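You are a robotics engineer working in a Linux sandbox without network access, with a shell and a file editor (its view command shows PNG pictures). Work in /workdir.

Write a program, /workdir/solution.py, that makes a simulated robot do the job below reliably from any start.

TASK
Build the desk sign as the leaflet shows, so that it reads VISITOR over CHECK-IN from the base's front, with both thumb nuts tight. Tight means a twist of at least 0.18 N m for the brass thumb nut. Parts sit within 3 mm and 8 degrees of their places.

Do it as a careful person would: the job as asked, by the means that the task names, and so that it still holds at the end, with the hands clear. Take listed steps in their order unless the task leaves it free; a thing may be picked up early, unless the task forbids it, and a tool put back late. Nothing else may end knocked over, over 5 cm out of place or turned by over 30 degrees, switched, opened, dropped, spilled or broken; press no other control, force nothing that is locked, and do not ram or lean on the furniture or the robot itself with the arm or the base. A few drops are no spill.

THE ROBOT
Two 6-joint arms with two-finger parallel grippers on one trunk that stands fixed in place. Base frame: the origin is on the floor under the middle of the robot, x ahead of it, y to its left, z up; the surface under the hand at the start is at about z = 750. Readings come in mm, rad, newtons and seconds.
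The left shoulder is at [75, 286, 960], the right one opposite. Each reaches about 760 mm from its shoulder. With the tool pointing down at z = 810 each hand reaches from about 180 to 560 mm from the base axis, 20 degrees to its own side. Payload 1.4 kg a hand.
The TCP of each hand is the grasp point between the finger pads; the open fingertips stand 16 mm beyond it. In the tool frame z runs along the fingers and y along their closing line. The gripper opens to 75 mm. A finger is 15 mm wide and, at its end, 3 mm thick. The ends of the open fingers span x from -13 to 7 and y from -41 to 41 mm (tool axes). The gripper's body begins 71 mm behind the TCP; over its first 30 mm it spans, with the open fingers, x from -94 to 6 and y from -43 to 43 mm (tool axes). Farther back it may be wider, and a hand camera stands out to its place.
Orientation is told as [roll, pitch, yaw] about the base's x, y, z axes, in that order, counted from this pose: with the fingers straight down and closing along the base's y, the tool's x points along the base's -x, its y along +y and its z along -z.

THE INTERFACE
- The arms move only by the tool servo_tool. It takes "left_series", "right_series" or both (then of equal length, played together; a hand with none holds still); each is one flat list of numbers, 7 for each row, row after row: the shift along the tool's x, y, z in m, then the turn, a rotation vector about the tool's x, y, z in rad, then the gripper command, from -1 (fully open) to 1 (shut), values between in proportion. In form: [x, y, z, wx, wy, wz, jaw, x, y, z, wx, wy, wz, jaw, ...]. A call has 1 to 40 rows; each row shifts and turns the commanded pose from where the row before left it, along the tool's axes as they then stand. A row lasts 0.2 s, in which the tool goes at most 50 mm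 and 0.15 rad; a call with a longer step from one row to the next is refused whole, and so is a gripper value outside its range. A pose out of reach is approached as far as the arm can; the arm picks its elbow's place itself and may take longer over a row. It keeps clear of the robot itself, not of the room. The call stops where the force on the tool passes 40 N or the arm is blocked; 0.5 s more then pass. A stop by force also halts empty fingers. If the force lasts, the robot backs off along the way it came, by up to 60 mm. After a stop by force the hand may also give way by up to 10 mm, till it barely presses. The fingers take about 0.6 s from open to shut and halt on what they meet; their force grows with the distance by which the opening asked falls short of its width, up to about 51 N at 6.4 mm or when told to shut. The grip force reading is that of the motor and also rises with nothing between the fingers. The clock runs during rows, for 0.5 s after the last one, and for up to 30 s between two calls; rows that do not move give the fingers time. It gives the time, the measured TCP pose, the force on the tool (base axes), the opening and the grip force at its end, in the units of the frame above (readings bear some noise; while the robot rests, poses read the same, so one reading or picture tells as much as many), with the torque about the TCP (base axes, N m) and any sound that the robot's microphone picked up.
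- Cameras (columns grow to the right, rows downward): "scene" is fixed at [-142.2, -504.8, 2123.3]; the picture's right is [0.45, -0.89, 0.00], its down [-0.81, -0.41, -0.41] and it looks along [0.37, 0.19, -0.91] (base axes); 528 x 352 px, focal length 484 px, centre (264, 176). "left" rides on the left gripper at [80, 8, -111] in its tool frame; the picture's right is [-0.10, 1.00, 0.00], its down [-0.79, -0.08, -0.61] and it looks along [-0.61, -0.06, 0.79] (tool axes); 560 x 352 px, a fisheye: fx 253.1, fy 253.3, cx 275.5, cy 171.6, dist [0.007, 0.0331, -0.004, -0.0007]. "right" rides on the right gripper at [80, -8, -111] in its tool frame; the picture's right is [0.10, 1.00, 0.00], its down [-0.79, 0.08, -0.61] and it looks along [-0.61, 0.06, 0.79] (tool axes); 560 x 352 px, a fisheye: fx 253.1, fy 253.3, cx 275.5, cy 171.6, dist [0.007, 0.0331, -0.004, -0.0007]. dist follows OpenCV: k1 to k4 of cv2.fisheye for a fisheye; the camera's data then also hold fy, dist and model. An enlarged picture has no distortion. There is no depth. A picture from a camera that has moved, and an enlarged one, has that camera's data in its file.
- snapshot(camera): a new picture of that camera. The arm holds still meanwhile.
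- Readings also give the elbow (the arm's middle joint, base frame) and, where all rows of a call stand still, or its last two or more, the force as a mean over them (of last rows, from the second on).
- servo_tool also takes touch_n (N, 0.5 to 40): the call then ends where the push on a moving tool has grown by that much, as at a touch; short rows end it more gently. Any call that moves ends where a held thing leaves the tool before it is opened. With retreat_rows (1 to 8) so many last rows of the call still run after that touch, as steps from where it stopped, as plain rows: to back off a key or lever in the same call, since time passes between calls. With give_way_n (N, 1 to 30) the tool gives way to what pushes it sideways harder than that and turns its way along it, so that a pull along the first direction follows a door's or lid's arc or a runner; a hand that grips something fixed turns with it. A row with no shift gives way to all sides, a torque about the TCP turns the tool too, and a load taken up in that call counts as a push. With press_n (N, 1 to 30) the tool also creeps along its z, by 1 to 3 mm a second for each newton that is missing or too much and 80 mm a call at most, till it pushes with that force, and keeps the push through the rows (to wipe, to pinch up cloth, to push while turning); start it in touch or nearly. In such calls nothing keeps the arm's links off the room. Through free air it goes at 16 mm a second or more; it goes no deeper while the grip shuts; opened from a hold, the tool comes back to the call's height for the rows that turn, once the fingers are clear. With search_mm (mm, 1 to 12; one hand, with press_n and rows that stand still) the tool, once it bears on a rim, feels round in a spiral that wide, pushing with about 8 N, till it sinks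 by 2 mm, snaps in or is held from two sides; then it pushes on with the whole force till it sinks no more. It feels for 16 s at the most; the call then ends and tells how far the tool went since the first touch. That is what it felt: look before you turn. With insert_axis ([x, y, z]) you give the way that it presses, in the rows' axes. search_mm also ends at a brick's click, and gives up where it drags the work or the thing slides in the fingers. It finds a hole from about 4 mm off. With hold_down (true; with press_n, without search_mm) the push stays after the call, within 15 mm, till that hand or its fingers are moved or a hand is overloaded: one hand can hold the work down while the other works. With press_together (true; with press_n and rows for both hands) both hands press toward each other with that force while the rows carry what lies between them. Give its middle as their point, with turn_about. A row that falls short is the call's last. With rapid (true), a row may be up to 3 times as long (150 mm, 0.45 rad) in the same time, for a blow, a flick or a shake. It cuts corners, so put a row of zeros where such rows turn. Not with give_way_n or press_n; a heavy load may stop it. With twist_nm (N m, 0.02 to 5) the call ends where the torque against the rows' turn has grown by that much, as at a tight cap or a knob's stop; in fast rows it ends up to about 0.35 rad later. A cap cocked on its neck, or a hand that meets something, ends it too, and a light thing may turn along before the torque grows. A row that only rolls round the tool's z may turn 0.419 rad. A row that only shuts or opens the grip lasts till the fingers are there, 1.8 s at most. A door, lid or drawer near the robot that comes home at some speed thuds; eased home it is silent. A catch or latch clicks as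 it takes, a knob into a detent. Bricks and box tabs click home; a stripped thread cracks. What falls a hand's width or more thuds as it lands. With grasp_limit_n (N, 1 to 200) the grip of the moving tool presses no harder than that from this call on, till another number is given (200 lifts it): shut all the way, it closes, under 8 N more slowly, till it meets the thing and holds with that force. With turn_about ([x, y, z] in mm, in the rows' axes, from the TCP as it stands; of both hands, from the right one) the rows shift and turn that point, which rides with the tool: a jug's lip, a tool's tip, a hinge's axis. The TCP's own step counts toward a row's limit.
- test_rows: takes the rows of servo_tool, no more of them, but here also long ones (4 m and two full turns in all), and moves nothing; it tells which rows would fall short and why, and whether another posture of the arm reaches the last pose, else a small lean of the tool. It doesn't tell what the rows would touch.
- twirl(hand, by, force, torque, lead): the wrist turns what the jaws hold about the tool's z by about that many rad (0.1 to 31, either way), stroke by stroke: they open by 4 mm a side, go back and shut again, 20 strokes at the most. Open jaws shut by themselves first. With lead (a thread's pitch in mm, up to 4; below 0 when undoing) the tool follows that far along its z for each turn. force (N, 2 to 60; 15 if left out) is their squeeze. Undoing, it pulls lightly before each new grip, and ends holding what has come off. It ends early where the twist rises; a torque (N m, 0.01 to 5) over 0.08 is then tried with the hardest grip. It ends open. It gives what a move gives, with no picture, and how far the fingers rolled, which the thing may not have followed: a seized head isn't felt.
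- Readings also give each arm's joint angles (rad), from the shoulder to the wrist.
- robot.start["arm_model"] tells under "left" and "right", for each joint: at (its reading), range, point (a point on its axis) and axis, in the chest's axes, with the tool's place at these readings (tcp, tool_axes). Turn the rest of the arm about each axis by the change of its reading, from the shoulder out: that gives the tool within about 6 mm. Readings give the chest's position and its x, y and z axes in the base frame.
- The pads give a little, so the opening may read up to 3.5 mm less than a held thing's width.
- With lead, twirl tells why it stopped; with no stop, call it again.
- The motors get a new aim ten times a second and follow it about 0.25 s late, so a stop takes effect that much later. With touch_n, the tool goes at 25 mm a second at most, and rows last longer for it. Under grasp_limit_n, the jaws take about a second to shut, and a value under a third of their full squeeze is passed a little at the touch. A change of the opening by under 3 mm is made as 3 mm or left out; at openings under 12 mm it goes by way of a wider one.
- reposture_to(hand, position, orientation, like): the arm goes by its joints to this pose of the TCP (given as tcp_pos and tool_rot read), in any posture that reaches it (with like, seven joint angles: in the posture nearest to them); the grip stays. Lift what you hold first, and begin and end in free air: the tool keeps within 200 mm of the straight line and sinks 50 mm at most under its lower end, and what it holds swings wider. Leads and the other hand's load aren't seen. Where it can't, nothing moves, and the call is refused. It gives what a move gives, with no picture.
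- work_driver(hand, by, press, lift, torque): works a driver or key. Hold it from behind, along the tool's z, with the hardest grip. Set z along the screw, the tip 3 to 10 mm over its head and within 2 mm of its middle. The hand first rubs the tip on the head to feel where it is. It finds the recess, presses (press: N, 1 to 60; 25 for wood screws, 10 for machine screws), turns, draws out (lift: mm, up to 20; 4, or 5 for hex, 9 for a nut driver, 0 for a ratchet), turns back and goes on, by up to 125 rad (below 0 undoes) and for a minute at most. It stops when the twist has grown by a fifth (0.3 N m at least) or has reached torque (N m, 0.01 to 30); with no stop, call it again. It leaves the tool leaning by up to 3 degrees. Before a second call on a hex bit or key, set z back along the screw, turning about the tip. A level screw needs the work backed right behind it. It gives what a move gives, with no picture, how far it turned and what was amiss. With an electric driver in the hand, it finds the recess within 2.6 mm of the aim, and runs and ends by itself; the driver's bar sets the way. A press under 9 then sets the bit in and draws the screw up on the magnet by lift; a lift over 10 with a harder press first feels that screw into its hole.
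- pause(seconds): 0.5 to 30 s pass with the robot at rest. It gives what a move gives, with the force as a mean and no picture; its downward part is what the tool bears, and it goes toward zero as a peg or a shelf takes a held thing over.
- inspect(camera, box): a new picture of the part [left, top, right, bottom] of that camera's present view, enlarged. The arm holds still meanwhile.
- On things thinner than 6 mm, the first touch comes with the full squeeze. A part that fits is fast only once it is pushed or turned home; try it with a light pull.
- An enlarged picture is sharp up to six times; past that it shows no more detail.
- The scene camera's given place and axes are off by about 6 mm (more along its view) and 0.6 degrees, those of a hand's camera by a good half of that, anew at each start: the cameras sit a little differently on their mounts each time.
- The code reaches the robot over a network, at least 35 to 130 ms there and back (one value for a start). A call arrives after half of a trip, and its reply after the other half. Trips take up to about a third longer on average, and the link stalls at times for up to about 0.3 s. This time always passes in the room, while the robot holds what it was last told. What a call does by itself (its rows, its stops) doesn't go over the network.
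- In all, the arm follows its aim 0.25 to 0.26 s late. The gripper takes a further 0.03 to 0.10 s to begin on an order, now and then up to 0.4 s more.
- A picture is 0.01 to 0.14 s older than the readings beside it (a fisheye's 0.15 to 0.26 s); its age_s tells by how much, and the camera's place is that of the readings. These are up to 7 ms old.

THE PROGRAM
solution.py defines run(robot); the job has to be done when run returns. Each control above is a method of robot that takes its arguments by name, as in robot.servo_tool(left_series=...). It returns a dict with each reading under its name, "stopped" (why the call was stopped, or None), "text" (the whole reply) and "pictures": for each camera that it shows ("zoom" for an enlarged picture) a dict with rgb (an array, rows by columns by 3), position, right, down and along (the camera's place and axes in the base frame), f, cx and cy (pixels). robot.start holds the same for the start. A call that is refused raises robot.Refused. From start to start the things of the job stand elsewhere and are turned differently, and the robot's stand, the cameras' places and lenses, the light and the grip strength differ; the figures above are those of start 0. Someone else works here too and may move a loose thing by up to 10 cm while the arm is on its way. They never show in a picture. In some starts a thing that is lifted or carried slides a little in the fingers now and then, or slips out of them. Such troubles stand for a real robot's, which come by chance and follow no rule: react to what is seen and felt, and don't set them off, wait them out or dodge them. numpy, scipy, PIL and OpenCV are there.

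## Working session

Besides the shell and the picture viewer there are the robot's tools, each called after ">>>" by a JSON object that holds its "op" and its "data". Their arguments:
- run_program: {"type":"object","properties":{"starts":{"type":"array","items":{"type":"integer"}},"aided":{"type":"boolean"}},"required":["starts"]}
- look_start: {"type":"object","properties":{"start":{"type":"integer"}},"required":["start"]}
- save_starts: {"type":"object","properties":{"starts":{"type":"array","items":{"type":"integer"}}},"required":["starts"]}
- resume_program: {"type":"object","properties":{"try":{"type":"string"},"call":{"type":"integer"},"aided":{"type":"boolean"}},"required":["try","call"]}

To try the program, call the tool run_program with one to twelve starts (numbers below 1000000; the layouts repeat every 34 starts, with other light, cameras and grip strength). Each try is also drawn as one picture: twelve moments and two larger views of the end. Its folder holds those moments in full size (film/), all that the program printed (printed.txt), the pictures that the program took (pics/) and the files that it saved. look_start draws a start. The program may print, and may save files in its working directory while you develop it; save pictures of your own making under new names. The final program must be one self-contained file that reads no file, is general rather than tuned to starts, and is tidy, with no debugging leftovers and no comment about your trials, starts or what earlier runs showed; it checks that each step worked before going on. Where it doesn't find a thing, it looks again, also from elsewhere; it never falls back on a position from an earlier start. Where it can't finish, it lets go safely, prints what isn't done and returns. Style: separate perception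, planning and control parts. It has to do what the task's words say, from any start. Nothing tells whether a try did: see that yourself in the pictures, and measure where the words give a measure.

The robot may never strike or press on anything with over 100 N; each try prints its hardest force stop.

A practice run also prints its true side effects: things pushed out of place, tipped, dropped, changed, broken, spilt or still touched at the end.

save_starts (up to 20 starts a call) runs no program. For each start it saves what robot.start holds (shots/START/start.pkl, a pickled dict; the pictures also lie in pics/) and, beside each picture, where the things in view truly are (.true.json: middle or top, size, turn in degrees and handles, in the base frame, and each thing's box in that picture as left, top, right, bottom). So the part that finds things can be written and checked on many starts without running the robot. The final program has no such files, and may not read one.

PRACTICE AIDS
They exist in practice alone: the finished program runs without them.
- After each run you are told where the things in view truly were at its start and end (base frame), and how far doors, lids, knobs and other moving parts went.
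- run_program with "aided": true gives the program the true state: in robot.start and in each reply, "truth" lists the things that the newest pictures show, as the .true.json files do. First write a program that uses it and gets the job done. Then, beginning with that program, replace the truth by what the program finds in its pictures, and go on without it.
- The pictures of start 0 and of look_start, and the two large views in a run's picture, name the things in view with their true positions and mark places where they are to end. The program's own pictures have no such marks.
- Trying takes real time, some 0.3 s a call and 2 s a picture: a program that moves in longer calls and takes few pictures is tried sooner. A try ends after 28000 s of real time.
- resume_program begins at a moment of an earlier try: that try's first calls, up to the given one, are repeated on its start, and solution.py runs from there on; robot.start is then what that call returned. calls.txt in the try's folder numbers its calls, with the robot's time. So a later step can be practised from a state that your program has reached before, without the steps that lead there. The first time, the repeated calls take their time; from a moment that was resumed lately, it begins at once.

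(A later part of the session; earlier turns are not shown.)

```bash
cd /workdir; cat src/45_adjust.py src/50_find.py
```

```text
# ======================================================================================
# Perception: fitting arms and things to what is seen
# ======================================================================================

WOBBLE = np.r_[[0.08 * DEG] * 3, [0.35] * 3]
FREE = np.r_[[30 * DEG] * 3, [30.0] * 3]
LEVEL = np.r_[1e-5, 1e-5, 30 * DEG, 30.0, 30.0, 10.0]
ON_LEVEL = np.r_[LEVEL[:5], 1e-3]
UPRIGHT = np.r_[0.3 * DEG, 0.3 * DEG, 30 * DEG, 30.0, 30.0, 3.0]
SPOT_HEIGHT, SPOT_SPREAD = DESK + 28, 6.0


def spread_along(pose, spread):
    """A spread that is given in a pose's own axes."""
    return np.kron(np.eye(2), pose[:3, :3]) * spread


def misfit(sighting):
    """Errors of a sighting, and how they change with the camera's and the thing's twist."""
    picture, thing = sighting.picture, sighting.thing
    world = transform(thing.pose, sighting.points)
    local = (world - picture.eye) @ picture.pose[:3, :3]
    normals = sighting.normals / np.linalg.norm(local, axis=1, keepdims=True)
    turned = normals @ picture.pose[:3, :3].T
    return ((normals * local).sum(1), -np.c_[np.cross(local, normals), normals],
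            np.c_[np.cross(world - thing.place, turned), turned])


def agreement(sightings):
    """About the share of the expected edge points that were found where they belong."""
    good = sum(np.exp(-(misfit(s)[0] / 3)**2).sum() for s in sightings if len(s.points))
    return good / max(sum(s.expected for s in sightings), 1)


def adjust(sightings, loose, arms=(), wobble=WOBBLE, rounds=4, tolerance=1.5):
    """Robust least squares over arm errors, single pictures' poses and things' poses.

    `loose` maps each thing that may move to its expected pose and the spread about it: six
    numbers for the base's axes, or a matrix whose columns are the twists of one spread.
    """
    loose = {thing: (pose, np.diag(spread) if spread.ndim == 1 else spread)
             for thing, (pose, spread) in loose.items()}
    sightings = [s for s in sightings if len(s.points)]
    pictures = [] if wobble is None else list(dict.fromkeys(s.picture for s in sightings))
    columns, size = {}, 0
    for key, count in [*((a, len(Arm.SPREAD)) for a in arms), *((k, 6) for k in [*pictures, *loose])]:
        columns[key] = np.arange(size, size + count)
        size += count
    for _ in range(rounds):
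        matrix, gradient = np.eye(size), np.zeros(size)
        for arm in arms:
            gradient[columns[arm]] = (arm.errors - Arm.TYPICAL) / Arm.SPREAD
        for picture in pictures:
            gradient[columns[picture]] = picture.wobble / wobble
        for thing, (expected, spread) in loose.items():
            gradient[columns[thing]] = np.linalg.solve(spread, difference(expected, thing.pose))
        for sighting in sightings:
            picture, thing = sighting.picture, sighting.thing
            errors, by_camera, by_thing = misfit(sighting)
            blocks = []
            if isinstance(thing, Fingertips):
                blocks.append((columns[picture.arm][Arm.MOUNT], by_camera * Arm.SPREAD[Arm.MOUNT]))
            else:
                if picture in columns:
                    blocks.append((columns[picture], by_camera * wobble))
                if picture.arm in columns:
                    if picture.response is None:
                        picture.response = picture.arm.camera_response(picture.joints, picture.preload)
                    blocks.append((columns[picture.arm], by_camera @ picture.response))
                if thing in loose:
                    blocks.append((columns[thing], by_thing @ loose[thing][1]))
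            if not blocks:
                continue
            index = np.concatenate([b[0] for b in blocks])
            slopes = np.concatenate([b[1] for b in blocks], axis=1)
            weighted = slopes.T / (1 + (errors / tolerance)**2)
            matrix[np.ix_(index, index)] += weighted @ slopes
            gradient[index] += weighted @ errors
        step = -np.linalg.solve(matrix, gradient)
        for arm in arms:
            arm.errors = arm.errors + step[columns[arm]] * Arm.SPREAD
        for picture in pictures:
            picture.wobble = picture.wobble + step[columns[picture]] * wobble
            picture.update()
        for thing, (_, spread) in loose.items():
            thing.pose = nudged(thing.pose, spread @ step[columns[thing]])


def refine(thing, pictures, others, reaches, spread=FREE, far=480.0):
    """Fit a thing's pose to its edges in pictures whose poses stay; gives the agreement."""
    pictures = [p for p in pictures if np.linalg.norm(p.eye - thing.place) < far]
    expected, sightings = thing.pose, []
    for reach in reaches:
        sightings = [p.sight(thing, reach, others) for p in pictures]
        adjust(sightings, {thing: (expected, spread)}, wobble=None, rounds=3, tolerance=max(1.5, reach))
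    return agreement(sightings)


def sight_fingers(arm, pictures):
    """Fit the camera's mount to the fingers, which stay dark while all else changes."""
    picture = copy.copy(pictures[0])
    picture.rgb = np.sort([p.rgb for p in pictures], axis=0)[-2]
    for reach in (9, 5, 2.5, 1.5):
        sighting = picture.sight(Fingertips(picture), reach)
        adjust([sighting], {}, [arm], tolerance=max(1.5, 2 * reach))
    for other in pictures:
        other.update()
    return sighting


def tile_spots(picture):
    """Middles of the blue patches that have a tile's size, as pixels."""
    count, labels, stats, middles = cv2.connectedComponentsWithStats(picture.mask("blue"))
    cut = np.bincount(labels[picture.mask("open") == 0], minlength=count) > 0
    distance = np.linalg.norm(picture.on_level(middles, SPOT_HEIGHT) - picture.eye, axis=1)
    area = stats[:, cv2.CC_STAT_AREA] * (distance / picture.focal[0])**2
    return middles[~cut & (distance < 520) & (area > 250) & (area < 2200)]


def align_roughly(arm, pictures):
    """Fit an arm's errors so that the tiles fall on the same spots in all its pictures."""
    spots = [tile_spots(p) for p in pictures]
    owner = np.concatenate([np.full(len(s), i) for i, s in enumerate(spots)])
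    responses = [p.pose[:3, :3] @ arm.camera_response(p.joints, p.preload).reshape(2, 3, -1)
                 for p in pictures]
    free = np.ones(len(Arm.SPREAD), bool)
    free[Arm.MOUNT] = False
    rise = np.zeros(len(owner))
    for width in (22, 18, 15, 12, 10, 8, 6, 5, 4, 4, 3, 3):
        places, slopes, leans = [], [], []
        for picture, pixels, (turn, move) in zip(pictures, spots, responses):
            rays = picture.on_level(pixels, SPOT_HEIGHT) - picture.eye
            motion = move + np.cross(turn.T, rays[:, None]).transpose(0, 2, 1)
            motion -= (rays / rays[:, 2:])[:, :, None] * motion[:, 2:]
            places.append((picture.eye + rays)[:, :2])
            slopes.append(motion[:, :2] * free)
            leans.append(SPOT_SPREAD * rays[:, :2] / rays[:, 2:])
        places, slopes, leans = map(np.concatenate, (places, slopes, leans))
        lifted = places + leans * rise[:, None]
        first, second = cKDTree(lifted).query_pairs(3 * width, output_type="ndarray").T
        weights = np.exp(-((lifted[first] - lifted[second])**2).sum(1) / (2 * width**2))
        weights *= owner[first] != owner[second]
        links = coo_matrix((weights > 0.3, (first, second)), (len(owner),) * 2).toarray()
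        count, group = connected_components(links, directed=False)
        slopes = np.concatenate([slopes, leans[:, :, None] * np.eye(count)[group][:, None]], axis=2)
        slopes = slopes[first] - slopes[second]
        weighted = (slopes * weights[:, None, None] / (3 * width**2)).reshape(-1, slopes.shape[2]).T
        matrix = np.eye(len(weighted)) + weighted @ slopes.reshape(-1, len(weighted))
        gradient = np.r_[free * (arm.errors - Arm.TYPICAL) / Arm.SPREAD, np.zeros(count)]
        step = -np.linalg.solve(matrix, gradient + weighted @ (places[first] - places[second]).ravel())
        arm.errors = arm.errors + step[:len(free)] * Arm.SPREAD
        rise = step[len(free):][group]
        for picture in pictures:
            picture.update()

# ======================================================================================
# Perception: finding the things
# ======================================================================================

WORK_LOW, WORK_HIGH = np.array([100.0, -860.0]), np.array([800.0, 600.0])


def level_grid(height, step, low=WORK_LOW, high=WORK_HIGH):
    x, y = np.meshgrid(np.arange(low[0], high[0], step), np.arange(low[1], high[1], step),
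                       indexing="ij")
    return np.stack([x, y, np.full_like(x, height)], -1)


def poll(pictures, name, points, far=480.0, things=()):
    """In how many pictures each point is seen, and in what share of them it has that colour."""
    views, hits = np.zeros(points.shape[:-1]), np.zeros(points.shape[:-1])
    for picture in pictures:
        near = ((points - picture.eye)**2).sum(-1) < far**2
        if near.any():
            seen, hit = picture.shows(name, points[near])
            clear = ~picture.hidden(points[near], things)
            views[near] += seen & clear
            hits[near] += hit & clear
    return views, hits / np.maximum(views, 1)


def shades(pictures, points, far):
    """The log brightness of the points in each picture, masked where they aren't seen."""
    layers = []
    for picture in pictures:
        seen = picture.shows("open", points)[0] & (((points - picture.eye)**2).sum(-1) < far**2)
        grey = np.log(sample(picture.rgb.mean(2), picture.project(points)) + 6)
        layers.append(np.ma.array(grey, mask=~seen))
    return np.ma.stack(layers)


def match_pattern(evidence, grid, pattern, yaws, apart, count):
    """The best poses on the desk of a pattern in a map, with their scores."""
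    step = grid[1, 0, 0] - grid[0, 0, 0]
    offsets = level_grid(0, step, (-190, -190), (190.5, 190.5))
    best, turn = np.full(evidence.shape, -np.inf), np.zeros(evidence.shape)
    for yaw in yaws:
        kernel = sum(weight * region / region.sum() for weight, region
                     in pattern(*np.moveaxis(offsets @ rot_z(yaw), 2, 0)[:2]))
        score = cv2.filter2D(evidence.astype(np.float32), -1, kernel.astype(np.float32),
                             borderType=cv2.BORDER_CONSTANT)
        turn[score > best] = yaw
        best = np.maximum(best, score)
    matches = []
    for _ in range(count):
        cell = np.unravel_index(best.argmax(), best.shape)
        pose = frame(rot_z(turn[cell]), (*grid[cell][:2], DESK))
        matches.append((best[cell], pose))
        best[np.all(np.abs(transform(inverse(pose), grid)[..., :2]) < apart, axis=-1)] = -np.inf
    return matches


def wood_strips(pictures, half_width, height, yaws):
    """Poses on the desk of the long wooden strips, the most distinct first."""
    def pattern(x, y):
        across, along = np.abs(x) - half_width, np.abs(y) - HALF_LENGTH
        return ((1.0, (across < 0) & (along < 0)), (-0.8, (np.abs(across - 11) < 9) & (along < 0)),
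                (-0.2, (across < 0) & (np.abs(along - 11) < 9)))

    grid = level_grid(DESK + height, 2.0)
    near_views, near_share = poll(pictures, "wood", grid)
    views, share = poll(pictures, "wood", grid, 750.0)
    evidence = (2 * np.where(near_views > 0, near_share, share) - 1) * (views > 0)
    return [pose for score, pose in match_pattern(evidence, grid, pattern, yaws, (24, 300), 6)
            if score > 0.6]


def find_base(pictures):
    """The strip that bears the posts."""
    def post_score(pose):
        scores = []
        for post in Base.posts:
            around = level_grid(0, 3.0, (-9, -9), (10, 10)) + (*post, 0)
            points = transform(pose, around[:, :, None] + np.arange(30, 110, 10)[:, None] * UP)
            scores.append(poll(pictures, "brass", points)[1].mean(-1).max())
        return max(scores) + min(scores)

    strips = wood_strips(pictures, 20, BASE_TOP - 6, np.arange(-45, 46, 1.5) * DEG)
    scores = [post_score(pose) for pose in strips]
    return Base(strips[np.argmax(scores)]) if scores and max(scores) > 0.5 else None


def find_rails(pictures, base):
    """The rails that lie about: for each kind the one that fits best."""
    found = {}
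    for pose in wood_strips(pictures, 14, 20, np.arange(-90, 90, 1.5) * DEG):
        if np.abs(transform(inverse(base.pose), pose[:3, 3])[0]) < 25:
            continue
        rails = [Rail(raised(pose, 14), slotted) for slotted in (False, True)]
        fits = [refine(rail, pictures, [base], (8, 5, 3, 2), LEVEL, 650) for rail in rails]
        slotted = int(fits[1] > 0.6 and fits[1] > fits[0] - 0.15)
        if fits[slotted] > max(0.5, found.get(slotted, (0,))[0]):
            found[slotted] = fits[slotted], rails[slotted]
    return [rail for _, rail in found.values()]


def find_trays(pictures):
    def pattern(x, y):
        inside = np.maximum(np.abs(x) - 100, np.abs(y) - 85)
        slot = np.min([np.maximum(np.abs(x - a) - 6.5, np.abs(y - b) - 15.5) for a, b in Tray.slots], 0)
        return ((-1.0, slot < 0), (1.0, (slot > 1) & (slot < 8)),
                (1.0, np.abs(inside + 4) < 3), (-1.0, np.abs(inside - 4) < 3))

    grid = level_grid(DESK + TRAY_TOP, 2.0)
    layers = shades(pictures, grid, 430.0)
    detail = np.ma.stack([layer - cv2.blur(layer.data, (15, 15)) for layer in layers])
    evidence = np.clip(detail.mean(0).filled(0), -0.12, 0.12)
    matches = match_pattern(evidence, grid, pattern, np.arange(-30, 31, 1.5) * DEG, (170, 150), 2)
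    return [Tray(pose) for score, pose in matches if score > 0.1]


def find_leaflet(pictures, base):
    """The leaning plane behind the base that shows the leaflet's dark plan of the sign."""
    def board(x, y, yaw):
        return base.pose @ frame(rot_z(yaw), (x, y, 0))

    step, low = 4.0, np.array([130.0, -330.0, 0.0])
    volume = np.stack([level_grid(z, step, low[:2], (450, 260)) for z in np.arange(0, 84, step)], 2)
    layers = shades(pictures, transform(base.pose, volume), 620.0)
    shade = (layers - np.ma.median(layers.reshape(len(layers), -1), axis=1)[:, None, None, None])
    shade = shade.mean(0).filled(0)
    y, z = (a.ravel() for a in np.meshgrid(np.arange(-215, -4, 5.0), np.arange(18, 90, 3.0)))
    border = np.maximum(np.abs(y + 102) - 92, np.abs(z - 54) - 22)
    dark, light = np.abs(border + 4) < 3, np.abs(border - 5) < 4
    probes = transform(Leaflet.face, np.c_[0 * y, y, z][dark | light])
    weights = (light / light.sum() - dark / dark.sum())[dark | light]
    places = level_grid(0, 3.0, (150, -90), (350, 110)).reshape(-1, 3)
    results = []
    for yaw in np.arange(-20, 21, 2) * DEG:
        cells = (places[:, None] + probes @ rot_z(yaw).T - low) / step
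        scores = ndimage.map_coordinates(shade, np.moveaxis(cells, 2, 0), order=1) @ weights
        results.append((scores.max(), *places[scores.argmax(), :2], yaw))
    score, *where = max(results)
    return Leaflet(board(*where)) if score > 0.25 else None


def settled(pose, within=5 * DEG):
    """The pose set level if it is nearly so, and whether it was."""
    axis = np.abs(pose[2, :3]).argmax()
    upright = pose[:3, axis] * np.sign(pose[2, axis])
    if upright[2] < np.cos(within):
        return pose, False
    turn = unit(np.cross(upright, UP)) * np.arccos(min(upright[2], 1))
    return nudged(pose, np.r_[turn, 0, 0, 0]), True


def coloured_spots(pictures, colour, known, heights):
    """Spots that have the colour in nearly all the pictures that show them."""
    spots = []
    for height in heights:
        grid = level_grid(DESK + height, 3.0)
        views, share = poll(pictures, colour, grid, 520.0)
        marked = (views >= 2) & (share > 0.65)
        for thing in known:
            marked[marked] = thing.distance(grid[marked]) > 5
        labels = ndimage.label(marked)[0]
        weight = ndimage.uniform_filter(marked * 1.0, 5) * marked
        while weight.max() > 0.35:
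            cell = np.unravel_index(weight.argmax(), weight.shape)
            around = (np.linalg.norm(grid - grid[cell], axis=-1) < 30) & (labels == labels[cell])
            spot = grid[around].mean(0)
            weight[around] = 0
            if all(np.linalg.norm((spot - other)[:2]) > 22 for other in spots):
                spots.append(spot)
    return spots


class Hull:
    """The volume around a spot that has a colour in all pictures."""

    STEP = 2.5

    def __init__(self, pictures, colour, spot):
        self.low = np.r_[spot[:2] - 50, DESK - 10]
        heights = np.arange(self.low[2], spot[2] + 55, self.STEP)
        volume = np.stack([level_grid(z, self.STEP, self.low, self.low + 101) for z in heights], 2)
        self.share = np.clip((poll(pictures, colour, volume, 520.0)[1] - 0.4) / 0.5, 0, 1)

    def fill(self, inside, shell, axes, origins):
        """For many poses, how well a shape's inner points are in and its outer points are out."""
        points = np.einsum("nij,pj->inp", axes, np.r_[inside, shell]) + origins.T[:, :, None]
        values = ndimage.map_coordinates(self.share, (points - self.low[:, None, None]) / self.STEP,
                                         order=1)
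        sunk = np.maximum(DESK + 1 - points[2, :, :len(inside)].min(1), 0)
        return values[:, :len(inside)].mean(1) - 0.7 * values[:, len(inside):].mean(1) - 0.05 * sunk

    def best_pose(self, inside, shell, axes, origins, spread):
        """Improve the best of these poses by random steps; gives its score and the pose."""
        random = np.random.default_rng(0)
        for scale in (1, 0.8, 0.6, 0.4, 0.25):
            parents = np.repeat(np.argsort(-self.fill(inside, shell, axes, origins))[:5], 30)
            steps = random.normal(0, scale, (len(parents), 6)) * spread
            steps[::30] = 0
            axes = Rotation.from_rotvec(steps[:, :3]).as_matrix() @ axes[parents]
            origins = origins[parents] + steps[:, 3:]
        scores = self.fill(inside, shell, axes, origins)
        return scores.max(), frame(axes[scores.argmax()], origins[scores.argmax()])


def tile_guesses(hull, spot, plain):
    """Likely poses of a tile: standing, on its side, flat, and leaning."""
    lattice = np.array(list(itertools.product((-1, 0, 1), (-1, -0.4, 0.4, 1), (-1, -0.5, 0, 0.5, 1))))
    inside = lattice * (TILE / 2 - 2)
    shell = np.concatenate([np.where(np.arange(3) == k, lattice * (TILE / 2 + 3.5), inside)[
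        np.abs(lattice[:, k]) == 1] for k in range(3)])
    random, count, level, leaning = np.random.default_rng(0), 700, [], []
    for rest, size in zip((np.eye(3), rot_x(np.pi / 2), rot_y(np.pi / 2)), TILE[::-1]):
        axes = Rotation.from_euler("z", random.uniform(0, np.pi, count)).as_matrix() @ rest
        floors = random.choice([0, 0, TRAY_FLOOR, TRAY_TOP, BASE_TOP], count)
        origins = np.c_[spot[:2] + random.uniform(-13, 13, (count, 2)), DESK + floors + size / 2]
        level.append((*hull.best_pose(inside, shell, axes, origins, np.r_[0, 0, 0.15, 2.5, 2.5, 0]), LEVEL))
        if plain:
            break
        leaning.append((*hull.best_pose(inside, shell, axes, origins, np.r_[[0.2] * 3, [3.0] * 3]), FREE))
    return level[:1] + sorted(level[1:], key=lambda g: -g[0]) + sorted(leaning, key=lambda g: -g[0])


def nut_guesses(hull, spot, plain):
    """Likely poses of a nut: upright, and with its axis in other directions."""
    inside = np.r_[circle(10.5, 6, 10), circle(10.5, -1, 10), circle(5, 3, 5), circle(7, -6, 8)]
    shell = np.r_[circle(16, 6, 12), circle(16, -1, 12), circle(7, 11, 6), circle(13, -7, 8),
                  circle(6, -11, 5)]
    random, count, guesses = np.random.default_rng(0), 200, []
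    turns = [rot_z(yaw * DEG) @ rot_y(tilt * DEG)
             for tilt in (45, 90, 135) for yaw in range(0, 360, 45)] + [rot_y(np.pi)]
    for turn in [np.eye(3), *turns * (not plain)]:
        origins = np.c_[spot[:2] + random.uniform(-9, 9, (count, 2)), DESK + random.uniform(8, 32, count)]
        pose = hull.best_pose(inside, shell, np.tile(turn, (count, 1, 1)), origins, np.r_[0, 0, 0, 2, 2, 2])
        guesses.append((*pose, FREE if guesses else LEVEL))
    return guesses[:1] + sorted(guesses[1:], key=lambda g: -g[0])[:12]


def fit_at(kind, pictures, spot, others, plain=False):
    """The tile or nut at a spot, with how well it agrees; the plainest pose that fits wins."""
    guess = tile_guesses if kind is Tile else nut_guesses
    guesses = guess(Hull(pictures, kind.colour, spot), spot, plain)
    top, best = max(guess[0] for guess in guesses), (0.0, None)
    for score, pose, spread in guesses:
        if score < max(0.25, top - 0.25):
            continue
        thing = kind(pose)
        fit = refine(thing, pictures, others, (4, 2.5, 2), spread, 520.0)
        if fit > best[0] + (0.06 if spread is FREE and best[1] and settled(best[1].pose)[1] else 0):
            best = fit, thing
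        if best[0] > 0.78:
            break
    return best


def find_loose(kind, pictures, others, plain=False):
    """The tiles, or the nuts, that the pictures show besides those among the other things."""
    found = []
    known = [t for t in others if isinstance(t, (kind, Leaflet)) or (kind is Nut and isinstance(t, Base))]
    for spot in coloured_spots(pictures, kind.colour, known, (19, 8, 32)):
        if any(thing.distance(spot) < 3 for thing in found):
            continue
        fit, thing = fit_at(kind, pictures, spot, [*others, *found], plain)
        if fit > 0.3 and all(t.distance(thing.place) > 3 for t in [*found, *known]):
            thing.fit = fit
            found.append(thing)
    return found


def resting(thing):
    """What is expected of a thing's pose: level if it nearly is so, on the desk if near it."""
    pose, level = settled(thing.pose, 4 * DEG)
    if not level:
        return thing.pose, FREE
    lift = pose[2, 3] - DESK - (np.abs(pose[2, :3]) @ TILE / 2 if isinstance(thing, Tile) else 0)
    if isinstance(thing, Base) or (isinstance(thing, Tile) and abs(lift) < 2):
        return raised(pose, -lift), ON_LEVEL
    return pose, LEVEL


def sight_all(pictures, things, reach, others=()):
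    return [p.sight(thing, reach, [*things, *others]) for p in pictures for thing in things
            if np.linalg.norm(p.eye - thing.place) < 480 + min(thing.radius, 170)]


def calibrate_arm(arm, pictures):
    """Fit one arm's errors to its own pictures; gives its fingers' sighting and its base."""
    def standing(tile):
        return raised(settled(tile.pose)[0], SPOT_HEIGHT - 2 - tile.place[2]), UPRIGHT

    fingers = sight_fingers(arm, pictures)
    align_roughly(arm, pictures)
    tiles = [t for t in find_loose(Tile, pictures, [], plain=True) if t.fit > 0.4]
    for reach in (5, 4, 3):
        sightings = sight_all(pictures, tiles, reach)
        adjust([fingers, *sightings], {t: standing(t) for t in tiles}, [arm], tolerance=reach)
        tiles = [t for t in tiles if agreement([s for s in sightings if s.thing is t]) > 0.4]
    base = find_base(pictures)
    if base is not None:
        refine(base, pictures, tiles, (10, 6, 4), np.r_[[2 * DEG] * 3, [10.0] * 3], 700)
        level = frame(rot_z(heading(base.pose[:3, 0])), (*base.place[:2], DESK))
        for reach in (4, 3):
            loose = {base: (level, ON_LEVEL), **{t: standing(t) for t in tiles}}
            sightings = sight_all(pictures, [base, *tiles], reach)
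            adjust([fingers, *sightings], loose, [arm], tolerance=reach)
        base.fit = agreement([s for s in sightings if s.thing is base])
    return fingers, base


def move_arm(arm, pictures, motion):
    """Carry an arm's model, with its pictures, by a rigid motion of the room."""
    foot = shift(*arm.foot)
    moved = inverse(foot) @ motion @ foot @ twist_frame(arm.errors[Arm.FOOT])
    arm.errors[Arm.FOOT] = np.r_[rotation_vector(moved), moved[:3, 3]]
    for picture in pictures:
        picture.update()
```

```bash
cd /workdir; cat src/70_plan.py src/80_hand.py; cat devx.py views.py t1.py off.py
```

```text
# ======================================================================================
# Planning: free space and routes
# ======================================================================================

APPROACH, LIFT = 70.0, 35.0
TIGHT, ROOMY = 2.0, 16.0
CARRY_POSTURE = np.array([0.0, 0.1, 1.6, np.pi - 1.7, 0.0, 0.0])


def surface_points(solid, step):
    """Points on the faces of a solid that is a box, or two rectangles joined by planes."""
    corners = solid.corners.reshape(2, 2, 2, 3)
    shares = [np.linspace(0, 1, int(np.abs(np.diff(corners, axis=k)).max() / step) + 2) for k in range(3)]
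    weights = [np.c_[1 - share, share] for share in shares]
    points = np.einsum("ia,jb,kc,abcx->ijkx", *weights, corners)
    outer = np.ones(points.shape[:3], bool)
    outer[1:-1, 1:-1, 1:-1] = False
    return points[outer]


@functools.lru_cache(maxsize=None)
def gripper_points(gap):
    """Points on the fingers, the body, the wrist and the camera, in the tool's frame."""
    *fingers, body, wrist = gripper_solids(gap)
    camera = Solid.box((7, -30, -150), (110, 30, -96))
    rings = [circle(32, z, 12, (-44, 0)) for z in range(-200, -101, 25)]
    return np.concatenate([*(surface_points(finger, 7.0) for finger in fingers),
                           surface_points(body, 13.0), surface_points(camera, 13.0), *rings])


def load_points(thing, grip):
    """Points on a held thing, in the tool's frame."""
    points = [s.corners if len(s.corners) > 8 else surface_points(s, 9.0) for s in thing.solids]
    return transform(grip, np.concatenate(points))


def clearance(points, obstacles):
    """The least distance from the points to the desk and the obstacles, up to 40 mm."""
    low, high = points.min(0), points.max(0)
    room = min(40.0, low[2] - DESK)
    for thing in obstacles:
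        reach = thing.radius + max(room, 0)
        if np.linalg.norm(np.clip(thing.place, low, high) - thing.place) < reach:
            near = ((points - thing.place)**2).sum(1) < reach**2
            if near.any():
                room = min(room, thing.distance(points[near]).min())
    return room


def link_clearance(arm, joints, obstacles):
    skeleton = arm.skeleton(joints)
    points = np.r_[np.linspace(skeleton[1], skeleton[2], 6), skeleton[3:]]
    return min([t.distance(points).min() - 50 for t in obstacles if t.radius > 200], default=40.0)


def backed(tool, distance):
    return tool @ shift(0, 0, -distance)


def leg_clearance(arm, start, end, points, obstacles, needed):
    """Whether the straight way between two postures keeps the needed distance from all."""
    count = int(np.abs((end - start) * [500, 500, 450, 300, 250, 200]).max() / 12) + 2
    for joints in np.linspace(start, end, count)[np.argsort(np.arange(count) * 0.618 % 1)]:
        if (clearance(transform(arm.true_tool(joints), points), obstacles) < needed
                or link_clearance(arm, joints, obstacles) < 0):
            return False
    return True


def escapes(arm, joints, points, obstacles):
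    """Ways up from a posture into roomy space, as (cost, postures)."""
    tool = arm.true_tool(joints)
    needed = min(clearance(transform(tool, points), obstacles) - 1.5, ROOMY)
    inward = -unit(np.r_[(tool[:3, 3] - arm.foot)[:2], 0])
    ways = []
    for lean in (0.0, 0.7, -0.4):
        way = [joints]
        for height in (0, 20, 45, 75, 110, 150, 190):
            step = arm.joints_for(shift(*(height * (UP + lean * inward))) @ tool) if height else joints
            if step is None or not leg_clearance(arm, way[-1], step, points, obstacles, needed):
                break
            way = [joints, step] if height else way
            if clearance(transform(arm.true_tool(step), points), obstacles) > ROOMY:
                ways.append((height * (1 + abs(lean)), way))
    for cost, way in list(ways):
        high = CARRY_POSTURE.copy()
        high[[0, 5]] = way[-1][[0, 5]]
        ways.append((cost + 400, [*way, high]))
    return ways


def plan_route(arm, start, goal, points, obstacles):
    """The lowest clear route between two postures, as a list of postures; None if none."""
    pairs = itertools.product(escapes(arm, start, points, obstacles), escapes(arm, goal, points, obstacles))
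    known = {}
    for (_, up), (_, down) in sorted(pairs, key=lambda pair: pair[0][0] + pair[1][0]):
        legs = [(up[-1], down[-1]), *(way[-2:] for way in (up, down) if way[-1][1] == CARRY_POSTURE[1])]
        for leg in legs:
            key = np.array(leg).tobytes()
            if key not in known:
                known[key] = leg_clearance(arm, *leg, points, obstacles, ROOMY)
            if not known[key]:
                break
        else:
            return [*up[1:], *down[::-1]]
    return None


# ======================================================================================
# Planning: grasps
# ======================================================================================

Grasp = namedtuple("Grasp", "tool width cost")


def grasp_frame(closing, approach, point):
    return frame(np.c_[np.cross(closing, approach), closing, approach], point)


def tile_grasps():
    """Grasps across each pair of faces, from all around, deep and shallow."""
    grasps = []
    for axis, flip, angle in itertools.product(range(3), (1, -1), np.arange(0, 360, 10) * DEG):
        closing = flip * np.eye(3)[axis]
        approach = np.roll([0, np.cos(angle), np.sin(angle)], axis)
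        rim = (TILE / 2 / np.maximum(np.abs(approach), 1e-9)).min()
        for bite, cost in ((24, 0.0), (17, 0.5), (10, 1.5)):
            if bite < 1.5 * rim + 2:
                tool = grasp_frame(closing, approach, (bite - 16 - rim) * approach)
                grasps.append(Grasp(tool, TILE[axis], cost + 0.5 * axis))
    return grasps


def open_gap(grasp):
    return round(min(grasp.width + 18, MAX_GAP))


def grasp_cost(arm, grasp, pose, obstacles):
    """How awkward it is to take or leave a thing at a pose with a grasp; inf if impossible."""
    tool = pose @ grasp.tool
    if tool[2, 2] > -0.55:
        return np.inf
    room = 40.0
    for way in (tool, backed(tool, APPROACH), raised(tool, LIFT)):
        joints = arm.joints_for(way, margin=0.06)
        if joints is None or link_clearance(arm, joints, obstacles) < 5:
            return np.inf
        room = min(room, joint_room(joints))
    gap = open_gap(grasp)
    opened, closed = gripper_points(gap), gripper_points(round(grasp.width))
    checks = [(tool, closed), *((backed(tool, d), opened) for d in (0, 12, 30, 50, APPROACH)),
              (raised(tool, 15), closed), (raised(tool, LIFT), closed)]
    clear = 40.0
    for way, points in checks:
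        clear = min(clear, clearance(transform(way, points), obstacles))
        if clear < TIGHT:
            return np.inf
    return grasp.cost + 3 * (1 + tool[2, 2]) + 6 / clear + 0.1 / room


# ======================================================================================
# Control: one hand
# ======================================================================================

HALF_BAND = np.array([0.004, 0.015, 0.015, 0.010, 0.012, 0.011])
STIFFNESS = np.array([80.0, 80.0, 80.0, 10.0, 10.0, 10.0]) * 1000
LEVERS = np.array([400.0, 400.0, 350.0, 240.0, 170.0, 60.0])
ROW_SHIFT, ROW_TURN, MAX_ROWS, FAST = 45.0, 0.14, 40, 60.0


class Hand:
    """Moves one arm. Its joints stop short of their command by a friction band, so each
    command is sent that far beyond its goal; the bands are learned on the way."""

    def __init__(self, robot, side):
        self.robot, self.side = robot, side
        self.reading = robot.start
        read = self.read_pose()
        self.arm = Arm(side, inverse(read) @ camera_pose(robot.start["pictures"][side]))
        self.command = self.joints
        self.band, self.anchored, self.strain = HALF_BAND.copy(), np.zeros(6), 0.0
        self.jaw, self.white = -1.0, np.zeros(3, np.float32)
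        self.lens = Picture(robot.start["pictures"][side], self.arm, self.command, self.gap, self.white)
        self.held, self.grip = None, None

    def read_pose(self):
        axes = Rotation.from_euler("xyz", self.reading[self.side + "_tool_rot"]).as_matrix()
        return frame(axes @ FINGERS_DOWN, self.reading[self.side + "_tcp_pos"])

    @property
    def joints(self):
        return self.arm.backward(self.read_pose())

    @property
    def preload(self):
        return np.clip((self.command - self.joints) / 0.003, -1, 1)

    @property
    def tool(self):
        return self.arm.true_tool(self.joints, self.preload)

    @property
    def gap(self):
        return self.reading[self.side + "_finger_gap"]

    def look(self):
        data = self.robot.snapshot(camera=self.side)["pictures"][self.side]
        return Picture(data, self.arm, self.command, self.gap, self.white)

    def zoom(self, points, least=60.0):
        """An enlarged picture that holds these points."""
        pixels = self.lens.seen_from(self.joints).project(points)
        size = np.array(self.lens.rgb.shape[1::-1])
        half = np.clip(np.ptp(pixels, axis=0).max() / 2 + 8, least / 2, size[1] / 2)
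        middle = np.clip((pixels.min(0) + pixels.max(0)) / 2, half, size - half)
        box = np.r_[middle - half, middle + half].round().tolist()
        data = self.robot.inspect(camera=self.side, box=box)["pictures"]["zoom"]
        return Picture(data, self.arm, self.command, self.gap, self.white)

    def send(self, commands, rest=1, **options):
        """Play one row for each joint command; gives why the call was stopped, or None."""
        poses = [self.arm.forward(joints) for joints in [self.command, *commands]]
        steps = [inverse(a) @ b for a, b in zip(poses, poses[1:])] + [np.eye(4)] * rest
        rows = np.array([[*(step[:3, 3] / 1000), *rotation_vector(step), self.jaw] for step in steps])
        for first in range(0, len(rows), MAX_ROWS):
            series = {self.side + "_series": rows[first:first + MAX_ROWS].ravel().tolist()}
            self.reading = self.robot.servo_tool(**series, **options)
            stopped = self.reading["stopped"] or ("short" in self.reading["text"] and "fell short")
            if stopped or "press_n" in options:
                self.command, self.anchored, self.strain = self.joints, np.zeros(6), 0.0
                return stopped
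        self.command = commands[-1] if len(commands) else self.command
        return None

    def _rows_to(self, start, end, pace):
        """Commands from one to another in steps that a row can make."""
        for count in itertools.count(1):
            commands = np.linspace(start, end, count + 1)
            poses = [self.arm.forward(joints) for joints in commands]
            steps = np.array([difference(a, b) for a, b in zip(poses, poses[1:])])
            turn, move = np.linalg.norm(steps.reshape(-1, 2, 3), axis=2).max(0)
            if turn < ROW_TURN and move < ROW_SHIFT and (np.abs(end - start) * LEVERS).max() < pace * count:
                return list(commands[1:])

    def follow(self, postures, pace=FAST, dwell=1, rest=2, strains=None, least=0.2, **options):
        """Go through these postures, in a straight line of the joints from each to the next.

        With strains, the commands lie that much farther still, to push on something. In free
        air the joints come to rest a band short of the command; that tells where the command
        is, and how wide the bands are."""
        commands, here, free = [self.command], self.joints, strains is None
        lead, run = self.command - here - self.strain, np.zeros(6)
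        for posture, strain in zip(postures, [0.0] * len(postures) if free else strains):
            step = posture - here
            moving = np.abs(step) * LEVERS > np.where(step * lead >= self.band * np.abs(step) / 2, 0, least)
            posture = np.where(moving, posture, here)
            turned = np.where(moving, np.sign(step) * self.band, lead)
            if np.abs(turned - lead).max() > 0.004:
                commands += self._rows_to(commands[-1], here + turned + self.strain, FAST)
            commands += self._rows_to(commands[-1], posture + turned + strain, pace)
            commands += commands[-1:] * dwell
            run = np.where(moving & (run * step < 0), 0, run) + posture - here
            here, lead, self.strain = posture, turned, strain
        before = self.joints
        stopped = self.send(commands[1:], max(rest - dwell, 0), **options)
        if free and not stopped:
            way = np.sign(lead)
            slid = (np.abs(run) > 0.015) | ((self.joints - before) * way * LEVERS > 0.4)
            short = (self.command - self.joints) * way - self.band
            self.band = self.band + 0.15 * np.clip(short, -0.01, 0.01) * (self.anchored == -way)
            self.anchored = np.where(slid, way, 0)
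            stuck = np.clip(self.command - self.joints, -self.band, self.band)
            self.command = self.joints + np.where(slid, way * self.band, stuck)
        return stopped

    def posture_for(self, tool):
        """The joints for a true pose, with the backlash of the way there."""
        joints = self.arm.joints_for(tool, self.preload, 0.0)
        if joints is None:
            raise Trouble("a pose is out of reach")
        moving = np.abs(joints - self.joints) > 0.001
        preload = np.where(moving, np.sign(joints - self.joints), self.preload)
        better = self.arm.joints_for(tool, preload, 0.0)
        return joints if better is None else better

    def line(self, *goals, pace=15.0, **options):
        """Go through true poses in straight lines."""
        postures = []
        for start, goal in zip([self.tool, *goals], goals):
            twist = difference(start, goal)
            count = int(max(np.linalg.norm(twist[3:]) / 14, np.linalg.norm(twist[:3]) / 0.1)) + 1
            postures += [self.posture_for(nudged(start, twist * (k + 1) / count)) for k in range(count)]
        return self.follow(postures, pace, dwell=0, **options)

    def push(self, stages, point, pace=4.0, **options):
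        """Go through true poses while a point of the tool pushes with a force; stages are
        pairs of a pose and a force."""
        postures = [self.posture_for(tool) for tool, _ in stages]
        strains = [self.arm.point_rates(joints, point) @ force / STIFFNESS
                   for joints, (_, force) in zip(postures, stages)]
        return self.follow(postures, pace, dwell=0, strains=strains, least=0.7, **options)

    def trim(self, goal, within=1.0, tries=3):
        """Bring the tool to a true pose near by; gives the error left."""
        for attempt in range(tries + 1):
            twist = difference(self.tool, goal)
            error = max(np.linalg.norm(twist[3:]), 60 * np.linalg.norm(twist[:3]))
            if error < within or attempt == tries:
                return error
            posture = self.posture_for(goal)
            miss = np.abs(posture - self.joints) * LEVERS
            self.follow([np.where(miss > min(0.5 * within, 0.5 * miss.max()), posture, self.joints)], dwell=0)

    def relax(self):
        """Take the push out of the joints."""
        self.send(self._rows_to(self.command, self.joints, FAST), rest=0)
        self.anchored, self.strain = np.zeros(6), 0.0

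    def set_gap(self, gap, **options):
        self.jaw = float(np.clip(1 - 2 * gap / MAX_GAP, -1, 1))
        self.send([], rest=2, **options)
# ---- dev helpers (appended to the sources for experiments)
import pickle, sys, os, re, time
np.set_printoptions(precision=2, suppress=True, linewidth=200, legacy="1.25")
class _U(pickle.Unpickler):
    def find_class(self, m, n):
        return globals()[n] if m in ('sol', 'solution', '__main__', __name__) and n in globals() else super().find_class(m, n)
def start_number():
    return int(re.search(r'start(\d+)', os.getcwd()).group(1))
def load_cal(hands):
    C = _U(open(f'/workdir/cal/cal{start_number()}.pkl', 'rb')).load()
    for k, h in hands.items():
        h.arm.errors = C['arms'][k].errors; h.white = C['pics'][k][0].white
    return C
def deg6(t): return np.r_[t[:3] / DEG, t[3:]]
def rel(a, b):
    m = inverse(a) @ b; return deg6(np.r_[rotation_vector(m), m[:3, 3]])
_n = [0]
def show(p, things, tag='', reach=1.5, others=()):
    k = 2 if p.distortion is not None else 1
    im = cv2.resize((255 * (p.rgb[..., ::-1] / 255.)**.75).astype('u1'), None, fx=k, fy=k, interpolation=cv2.INTER_CUBIC)
    for t in things:
        e = t.outline(transform(inverse(t.pose), p.eye))
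        for uv in p.project(transform(t.pose, e.points)):
            if np.abs(uv).max() < 2000: cv2.circle(im, tuple(int(round(v * 16)) for v in (uv + .5) * k - .5), 12, (0, 255, 0), -1, cv2.LINE_AA, 4)
    cv2.putText(im, tag, (5, 15), 0, .5, (0, 255, 255)); _n[0] += 1
    cv2.imwrite(f'dbg_{_n[0]:03d}.png', im)
def brief(h):
    r = h.reading; s = h.side
    return f"t={r['t']:.1f} stop={r['stopped']} F={np.array(r[s+'_wrist_force'])} M={np.array(r[s+'_moment'])} gap={r[s+'_finger_gap']} gf={r[s+'_grasp_force']} lag={(h.command-h.joints)*1000}"
class _P(pickle.Pickler):
    def persistent_id(self, o):
        return o.__name__ if isinstance(o, type) and globals().get(o.__name__) is o and o.__module__ == __name__ else None
_U.persistent_load = lambda self, n: globals()[n]
def dump(o, path):
    with open(path, 'wb') as f: _P(f).dump(o)
def load(path): return _U(open(path, 'rb')).load()
RIGHT=[(290,-230,985,0,0,0),(250,-60,975,30,-8,0),(400,-120,975,-60,0,15),(430,-330,965,-105,0,0),(260,-380,985,-100,10,0),(400,-500,965,-115,0,10),(220,-560,975,-50,-5,0),(260,-660,975,35,0,0),(470,-540,975,65,5,-12),(250,-440,960,75,-10,0),(430,-300,950,95,0,0),(330,-140,945,100,-20,0),(250,-230,985,115,10,-15)]
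LEFT=[(440,220,975,95,0,-10),(270,160,985,75,0,0),(380,40,975,40,0,-12),(290,30,985,-15,0,-10),(260,130,960,-80,0,0),(450,130,960,-90,-15,10),(460,330,975,-95,10,0),(260,400,975,-85,0,0),(240,330,985,-20,0,0)]
from off import *
def calib(s,v=True):
    arms,pics,zoom=survey(s); t=time.time(); allp=pics['right']+pics['left']; T=[]
    def tick(): T.append(round(time.time()-t-sum(T),1))
    C={k:calibrate_arm(arms[k],pics[k]) for k in ('right','left')}; B={k:c[1] for k,c in C.items()}; F=[c[0] for c in C.values()]; tick()
    if None in B.values(): print(s,'no base',B); return
    base=B['right']; move_arm(arms['left'],pics['left'],base.pose@inverse(B['left'].pose))
    trays=find_trays(allp); tick(); leaf=find_leaflet(allp,base); tick(); oth=trays+[leaf]*(leaf is not None)
    rails=find_rails(allp,base); tick(); tiles=find_loose(Tile,allp,[base]+oth+rails); tick()
    things=[base]+rails+tiles
    for reach in (3,2):
        S=sight_all(allp,things,reach,oth)
        adjust(F+S,{q:resting(q) for q in things},list(arms.values()))
    tick(); nuts=find_loose(Nut,allp,things+oth); tick()
    st=Stand(np.eye(4)); sf=refine(st,allp,[],(20,10,5,3),ON_LEVEL,1500)
    ag=lambda q:round(agreement([x for x in S if x.thing is q]),2)
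    rel=lambda q:(lambda M:(round(M[0,3]),round(M[1,3]),round(heading(M[:3,0])/DEG)))(inverse(base.pose)@q.pose)
    # compare with the truth after a rigid alignment
    tr=[x for x in truth(s) if 'tile' in x['name']]; X=np.array([x['centre'] for x in tr]); Y=np.array([q.place for q in tiles]); j=np.linalg.norm(X[:,None]-Y,axis=2).argmin(1)
    ok=np.linalg.norm(X-Y[j],axis=1)<30; a=X[ok,0]+1j*X[ok,1]; b=Y[j[ok],0]+1j*Y[j[ok],1]; r=((a-a.mean())*(b-b.mean()).conj()).sum(); r/=abs(r)
    e=abs((b-b.mean())*r-(a-a.mean())); ez=Y[j[ok],2]-X[ok,2]
    print(s,'base',[round(b.fit,2) for b in B.values()],ag(base),'rails',[(int(r.slotted),ag(r),round(r.place[2])) for r in rails],len(tiles),np.sort([ag(q) for q in tiles])[:2],'miss',(~ok).sum(),'err',e.max().round(1),abs(ez).max().round(1),'tilt',[round(np.arccos(abs(q.pose[2,2]))/DEG) for q in tiles if abs(q.pose[2,2])<.998],
      'nuts',[(round(n.fit,2),round(n.place[2]),round(np.arccos(min(1,n.pose[2,2]))/DEG)) for n in nuts],[rel(q) for q in oth],round(sf,2),flush=True)
    if v:
        print(T)
        for q in tiles: print(q.place,q.pose[2,:3],round(q.fit,2),ag(q))
    return dict(arms=arms,pics=pics,base=base,rails=rails,tiles=tiles,nuts=nuts,trays=trays,leaflet=leaf,stand=st)
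if __name__=='__main__':
    for s in map(int,sys.argv[1:]):
        r=calib(s,len(sys.argv)==2)
        if r:
            for p in r['pics']['left']+r['pics']['right']: p.masks={}
            pickle.dump(r,open(f'/tmp/cal{s}.pkl','wb'))
"""offline helpers"""
import sys,os,time,pickle; sys.path.insert(0,'/workdir')
os.environ['OMP_NUM_THREADS']='1'; os.environ['OPENBLAS_NUM_THREADS']='1'
if not os.environ.get('NB'): os.system('python /workdir/build.py')
from sol import *
import sol, xl, sv
from mont import mont
from tr import truth
np.set_printoptions(precision=2,suppress=True,linewidth=200,legacy="1.25")
def survey(s):
    d=sv.load(s); arms={}; pics={'left':[],'right':[]}; zoom={}
    for p in d['pics']:
        side=p['side']
        if side not in arms: arms[side]=Arm(side,inverse(xl.read(p['reading'],side))@camera_pose(p))
        q=Picture(p,arms[side],arms[side].backward(p['cmd']),75.,np.zeros(3,'f4')); q.tag=p['tag']
        if p['tag']=='fingers': zoom[side]=q
        else: pics[side].append(q)
    for side in pics:
        w=balance_white(pics[side])
        for q in pics[side]+[zoom[side]]: q.white=w
    return arms,pics,zoom
def ortho(pics,z,x=(100,750),y=(-800,450),step=2.,far=450):
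    X,Y=np.meshgrid(np.arange(x[1],x[0],-step),np.arange(y[1],y[0],-step),indexing='ij'); P=np.stack([X,Y,np.full_like(X,z)],-1)
    acc=np.zeros(X.shape+(3,)); W=np.zeros(X.shape)+1e-12
    for p in pics:
        seen,_=p.shows('blue',P); dist=np.linalg.norm(P-p.eye,axis=-1); w=seen*(dist<far)*(300/dist)**4
        acc+=w[...,None]*sample(p.rgb,p.project(P)); W+=w
    return np.clip(acc/W[...,None]*1.3,0,255).astype('u1')[...,::-1].copy()
def draw(p,sightings,scale=2,gam=.75):
    im=cv2.resize((255*(p.rgb[...,::-1]/255.)**gam).astype('u1'),None,fx=scale,fy=scale,interpolation=cv2.INTER_CUBIC)
    for s in sightings:
        if s.picture is p and len(s.points):
            e=misfit(s)[0]
            for uv,k in zip(p.project(transform(s.thing.pose,s.points)),e):
                cv2.circle(im,tuple(int(round(v*16)) for v in (uv+.5)*scale-.5),14,(0,255,0) if abs(k)<2.5 else (0,0,255),-1,cv2.LINE_AA,4)
    return im
```

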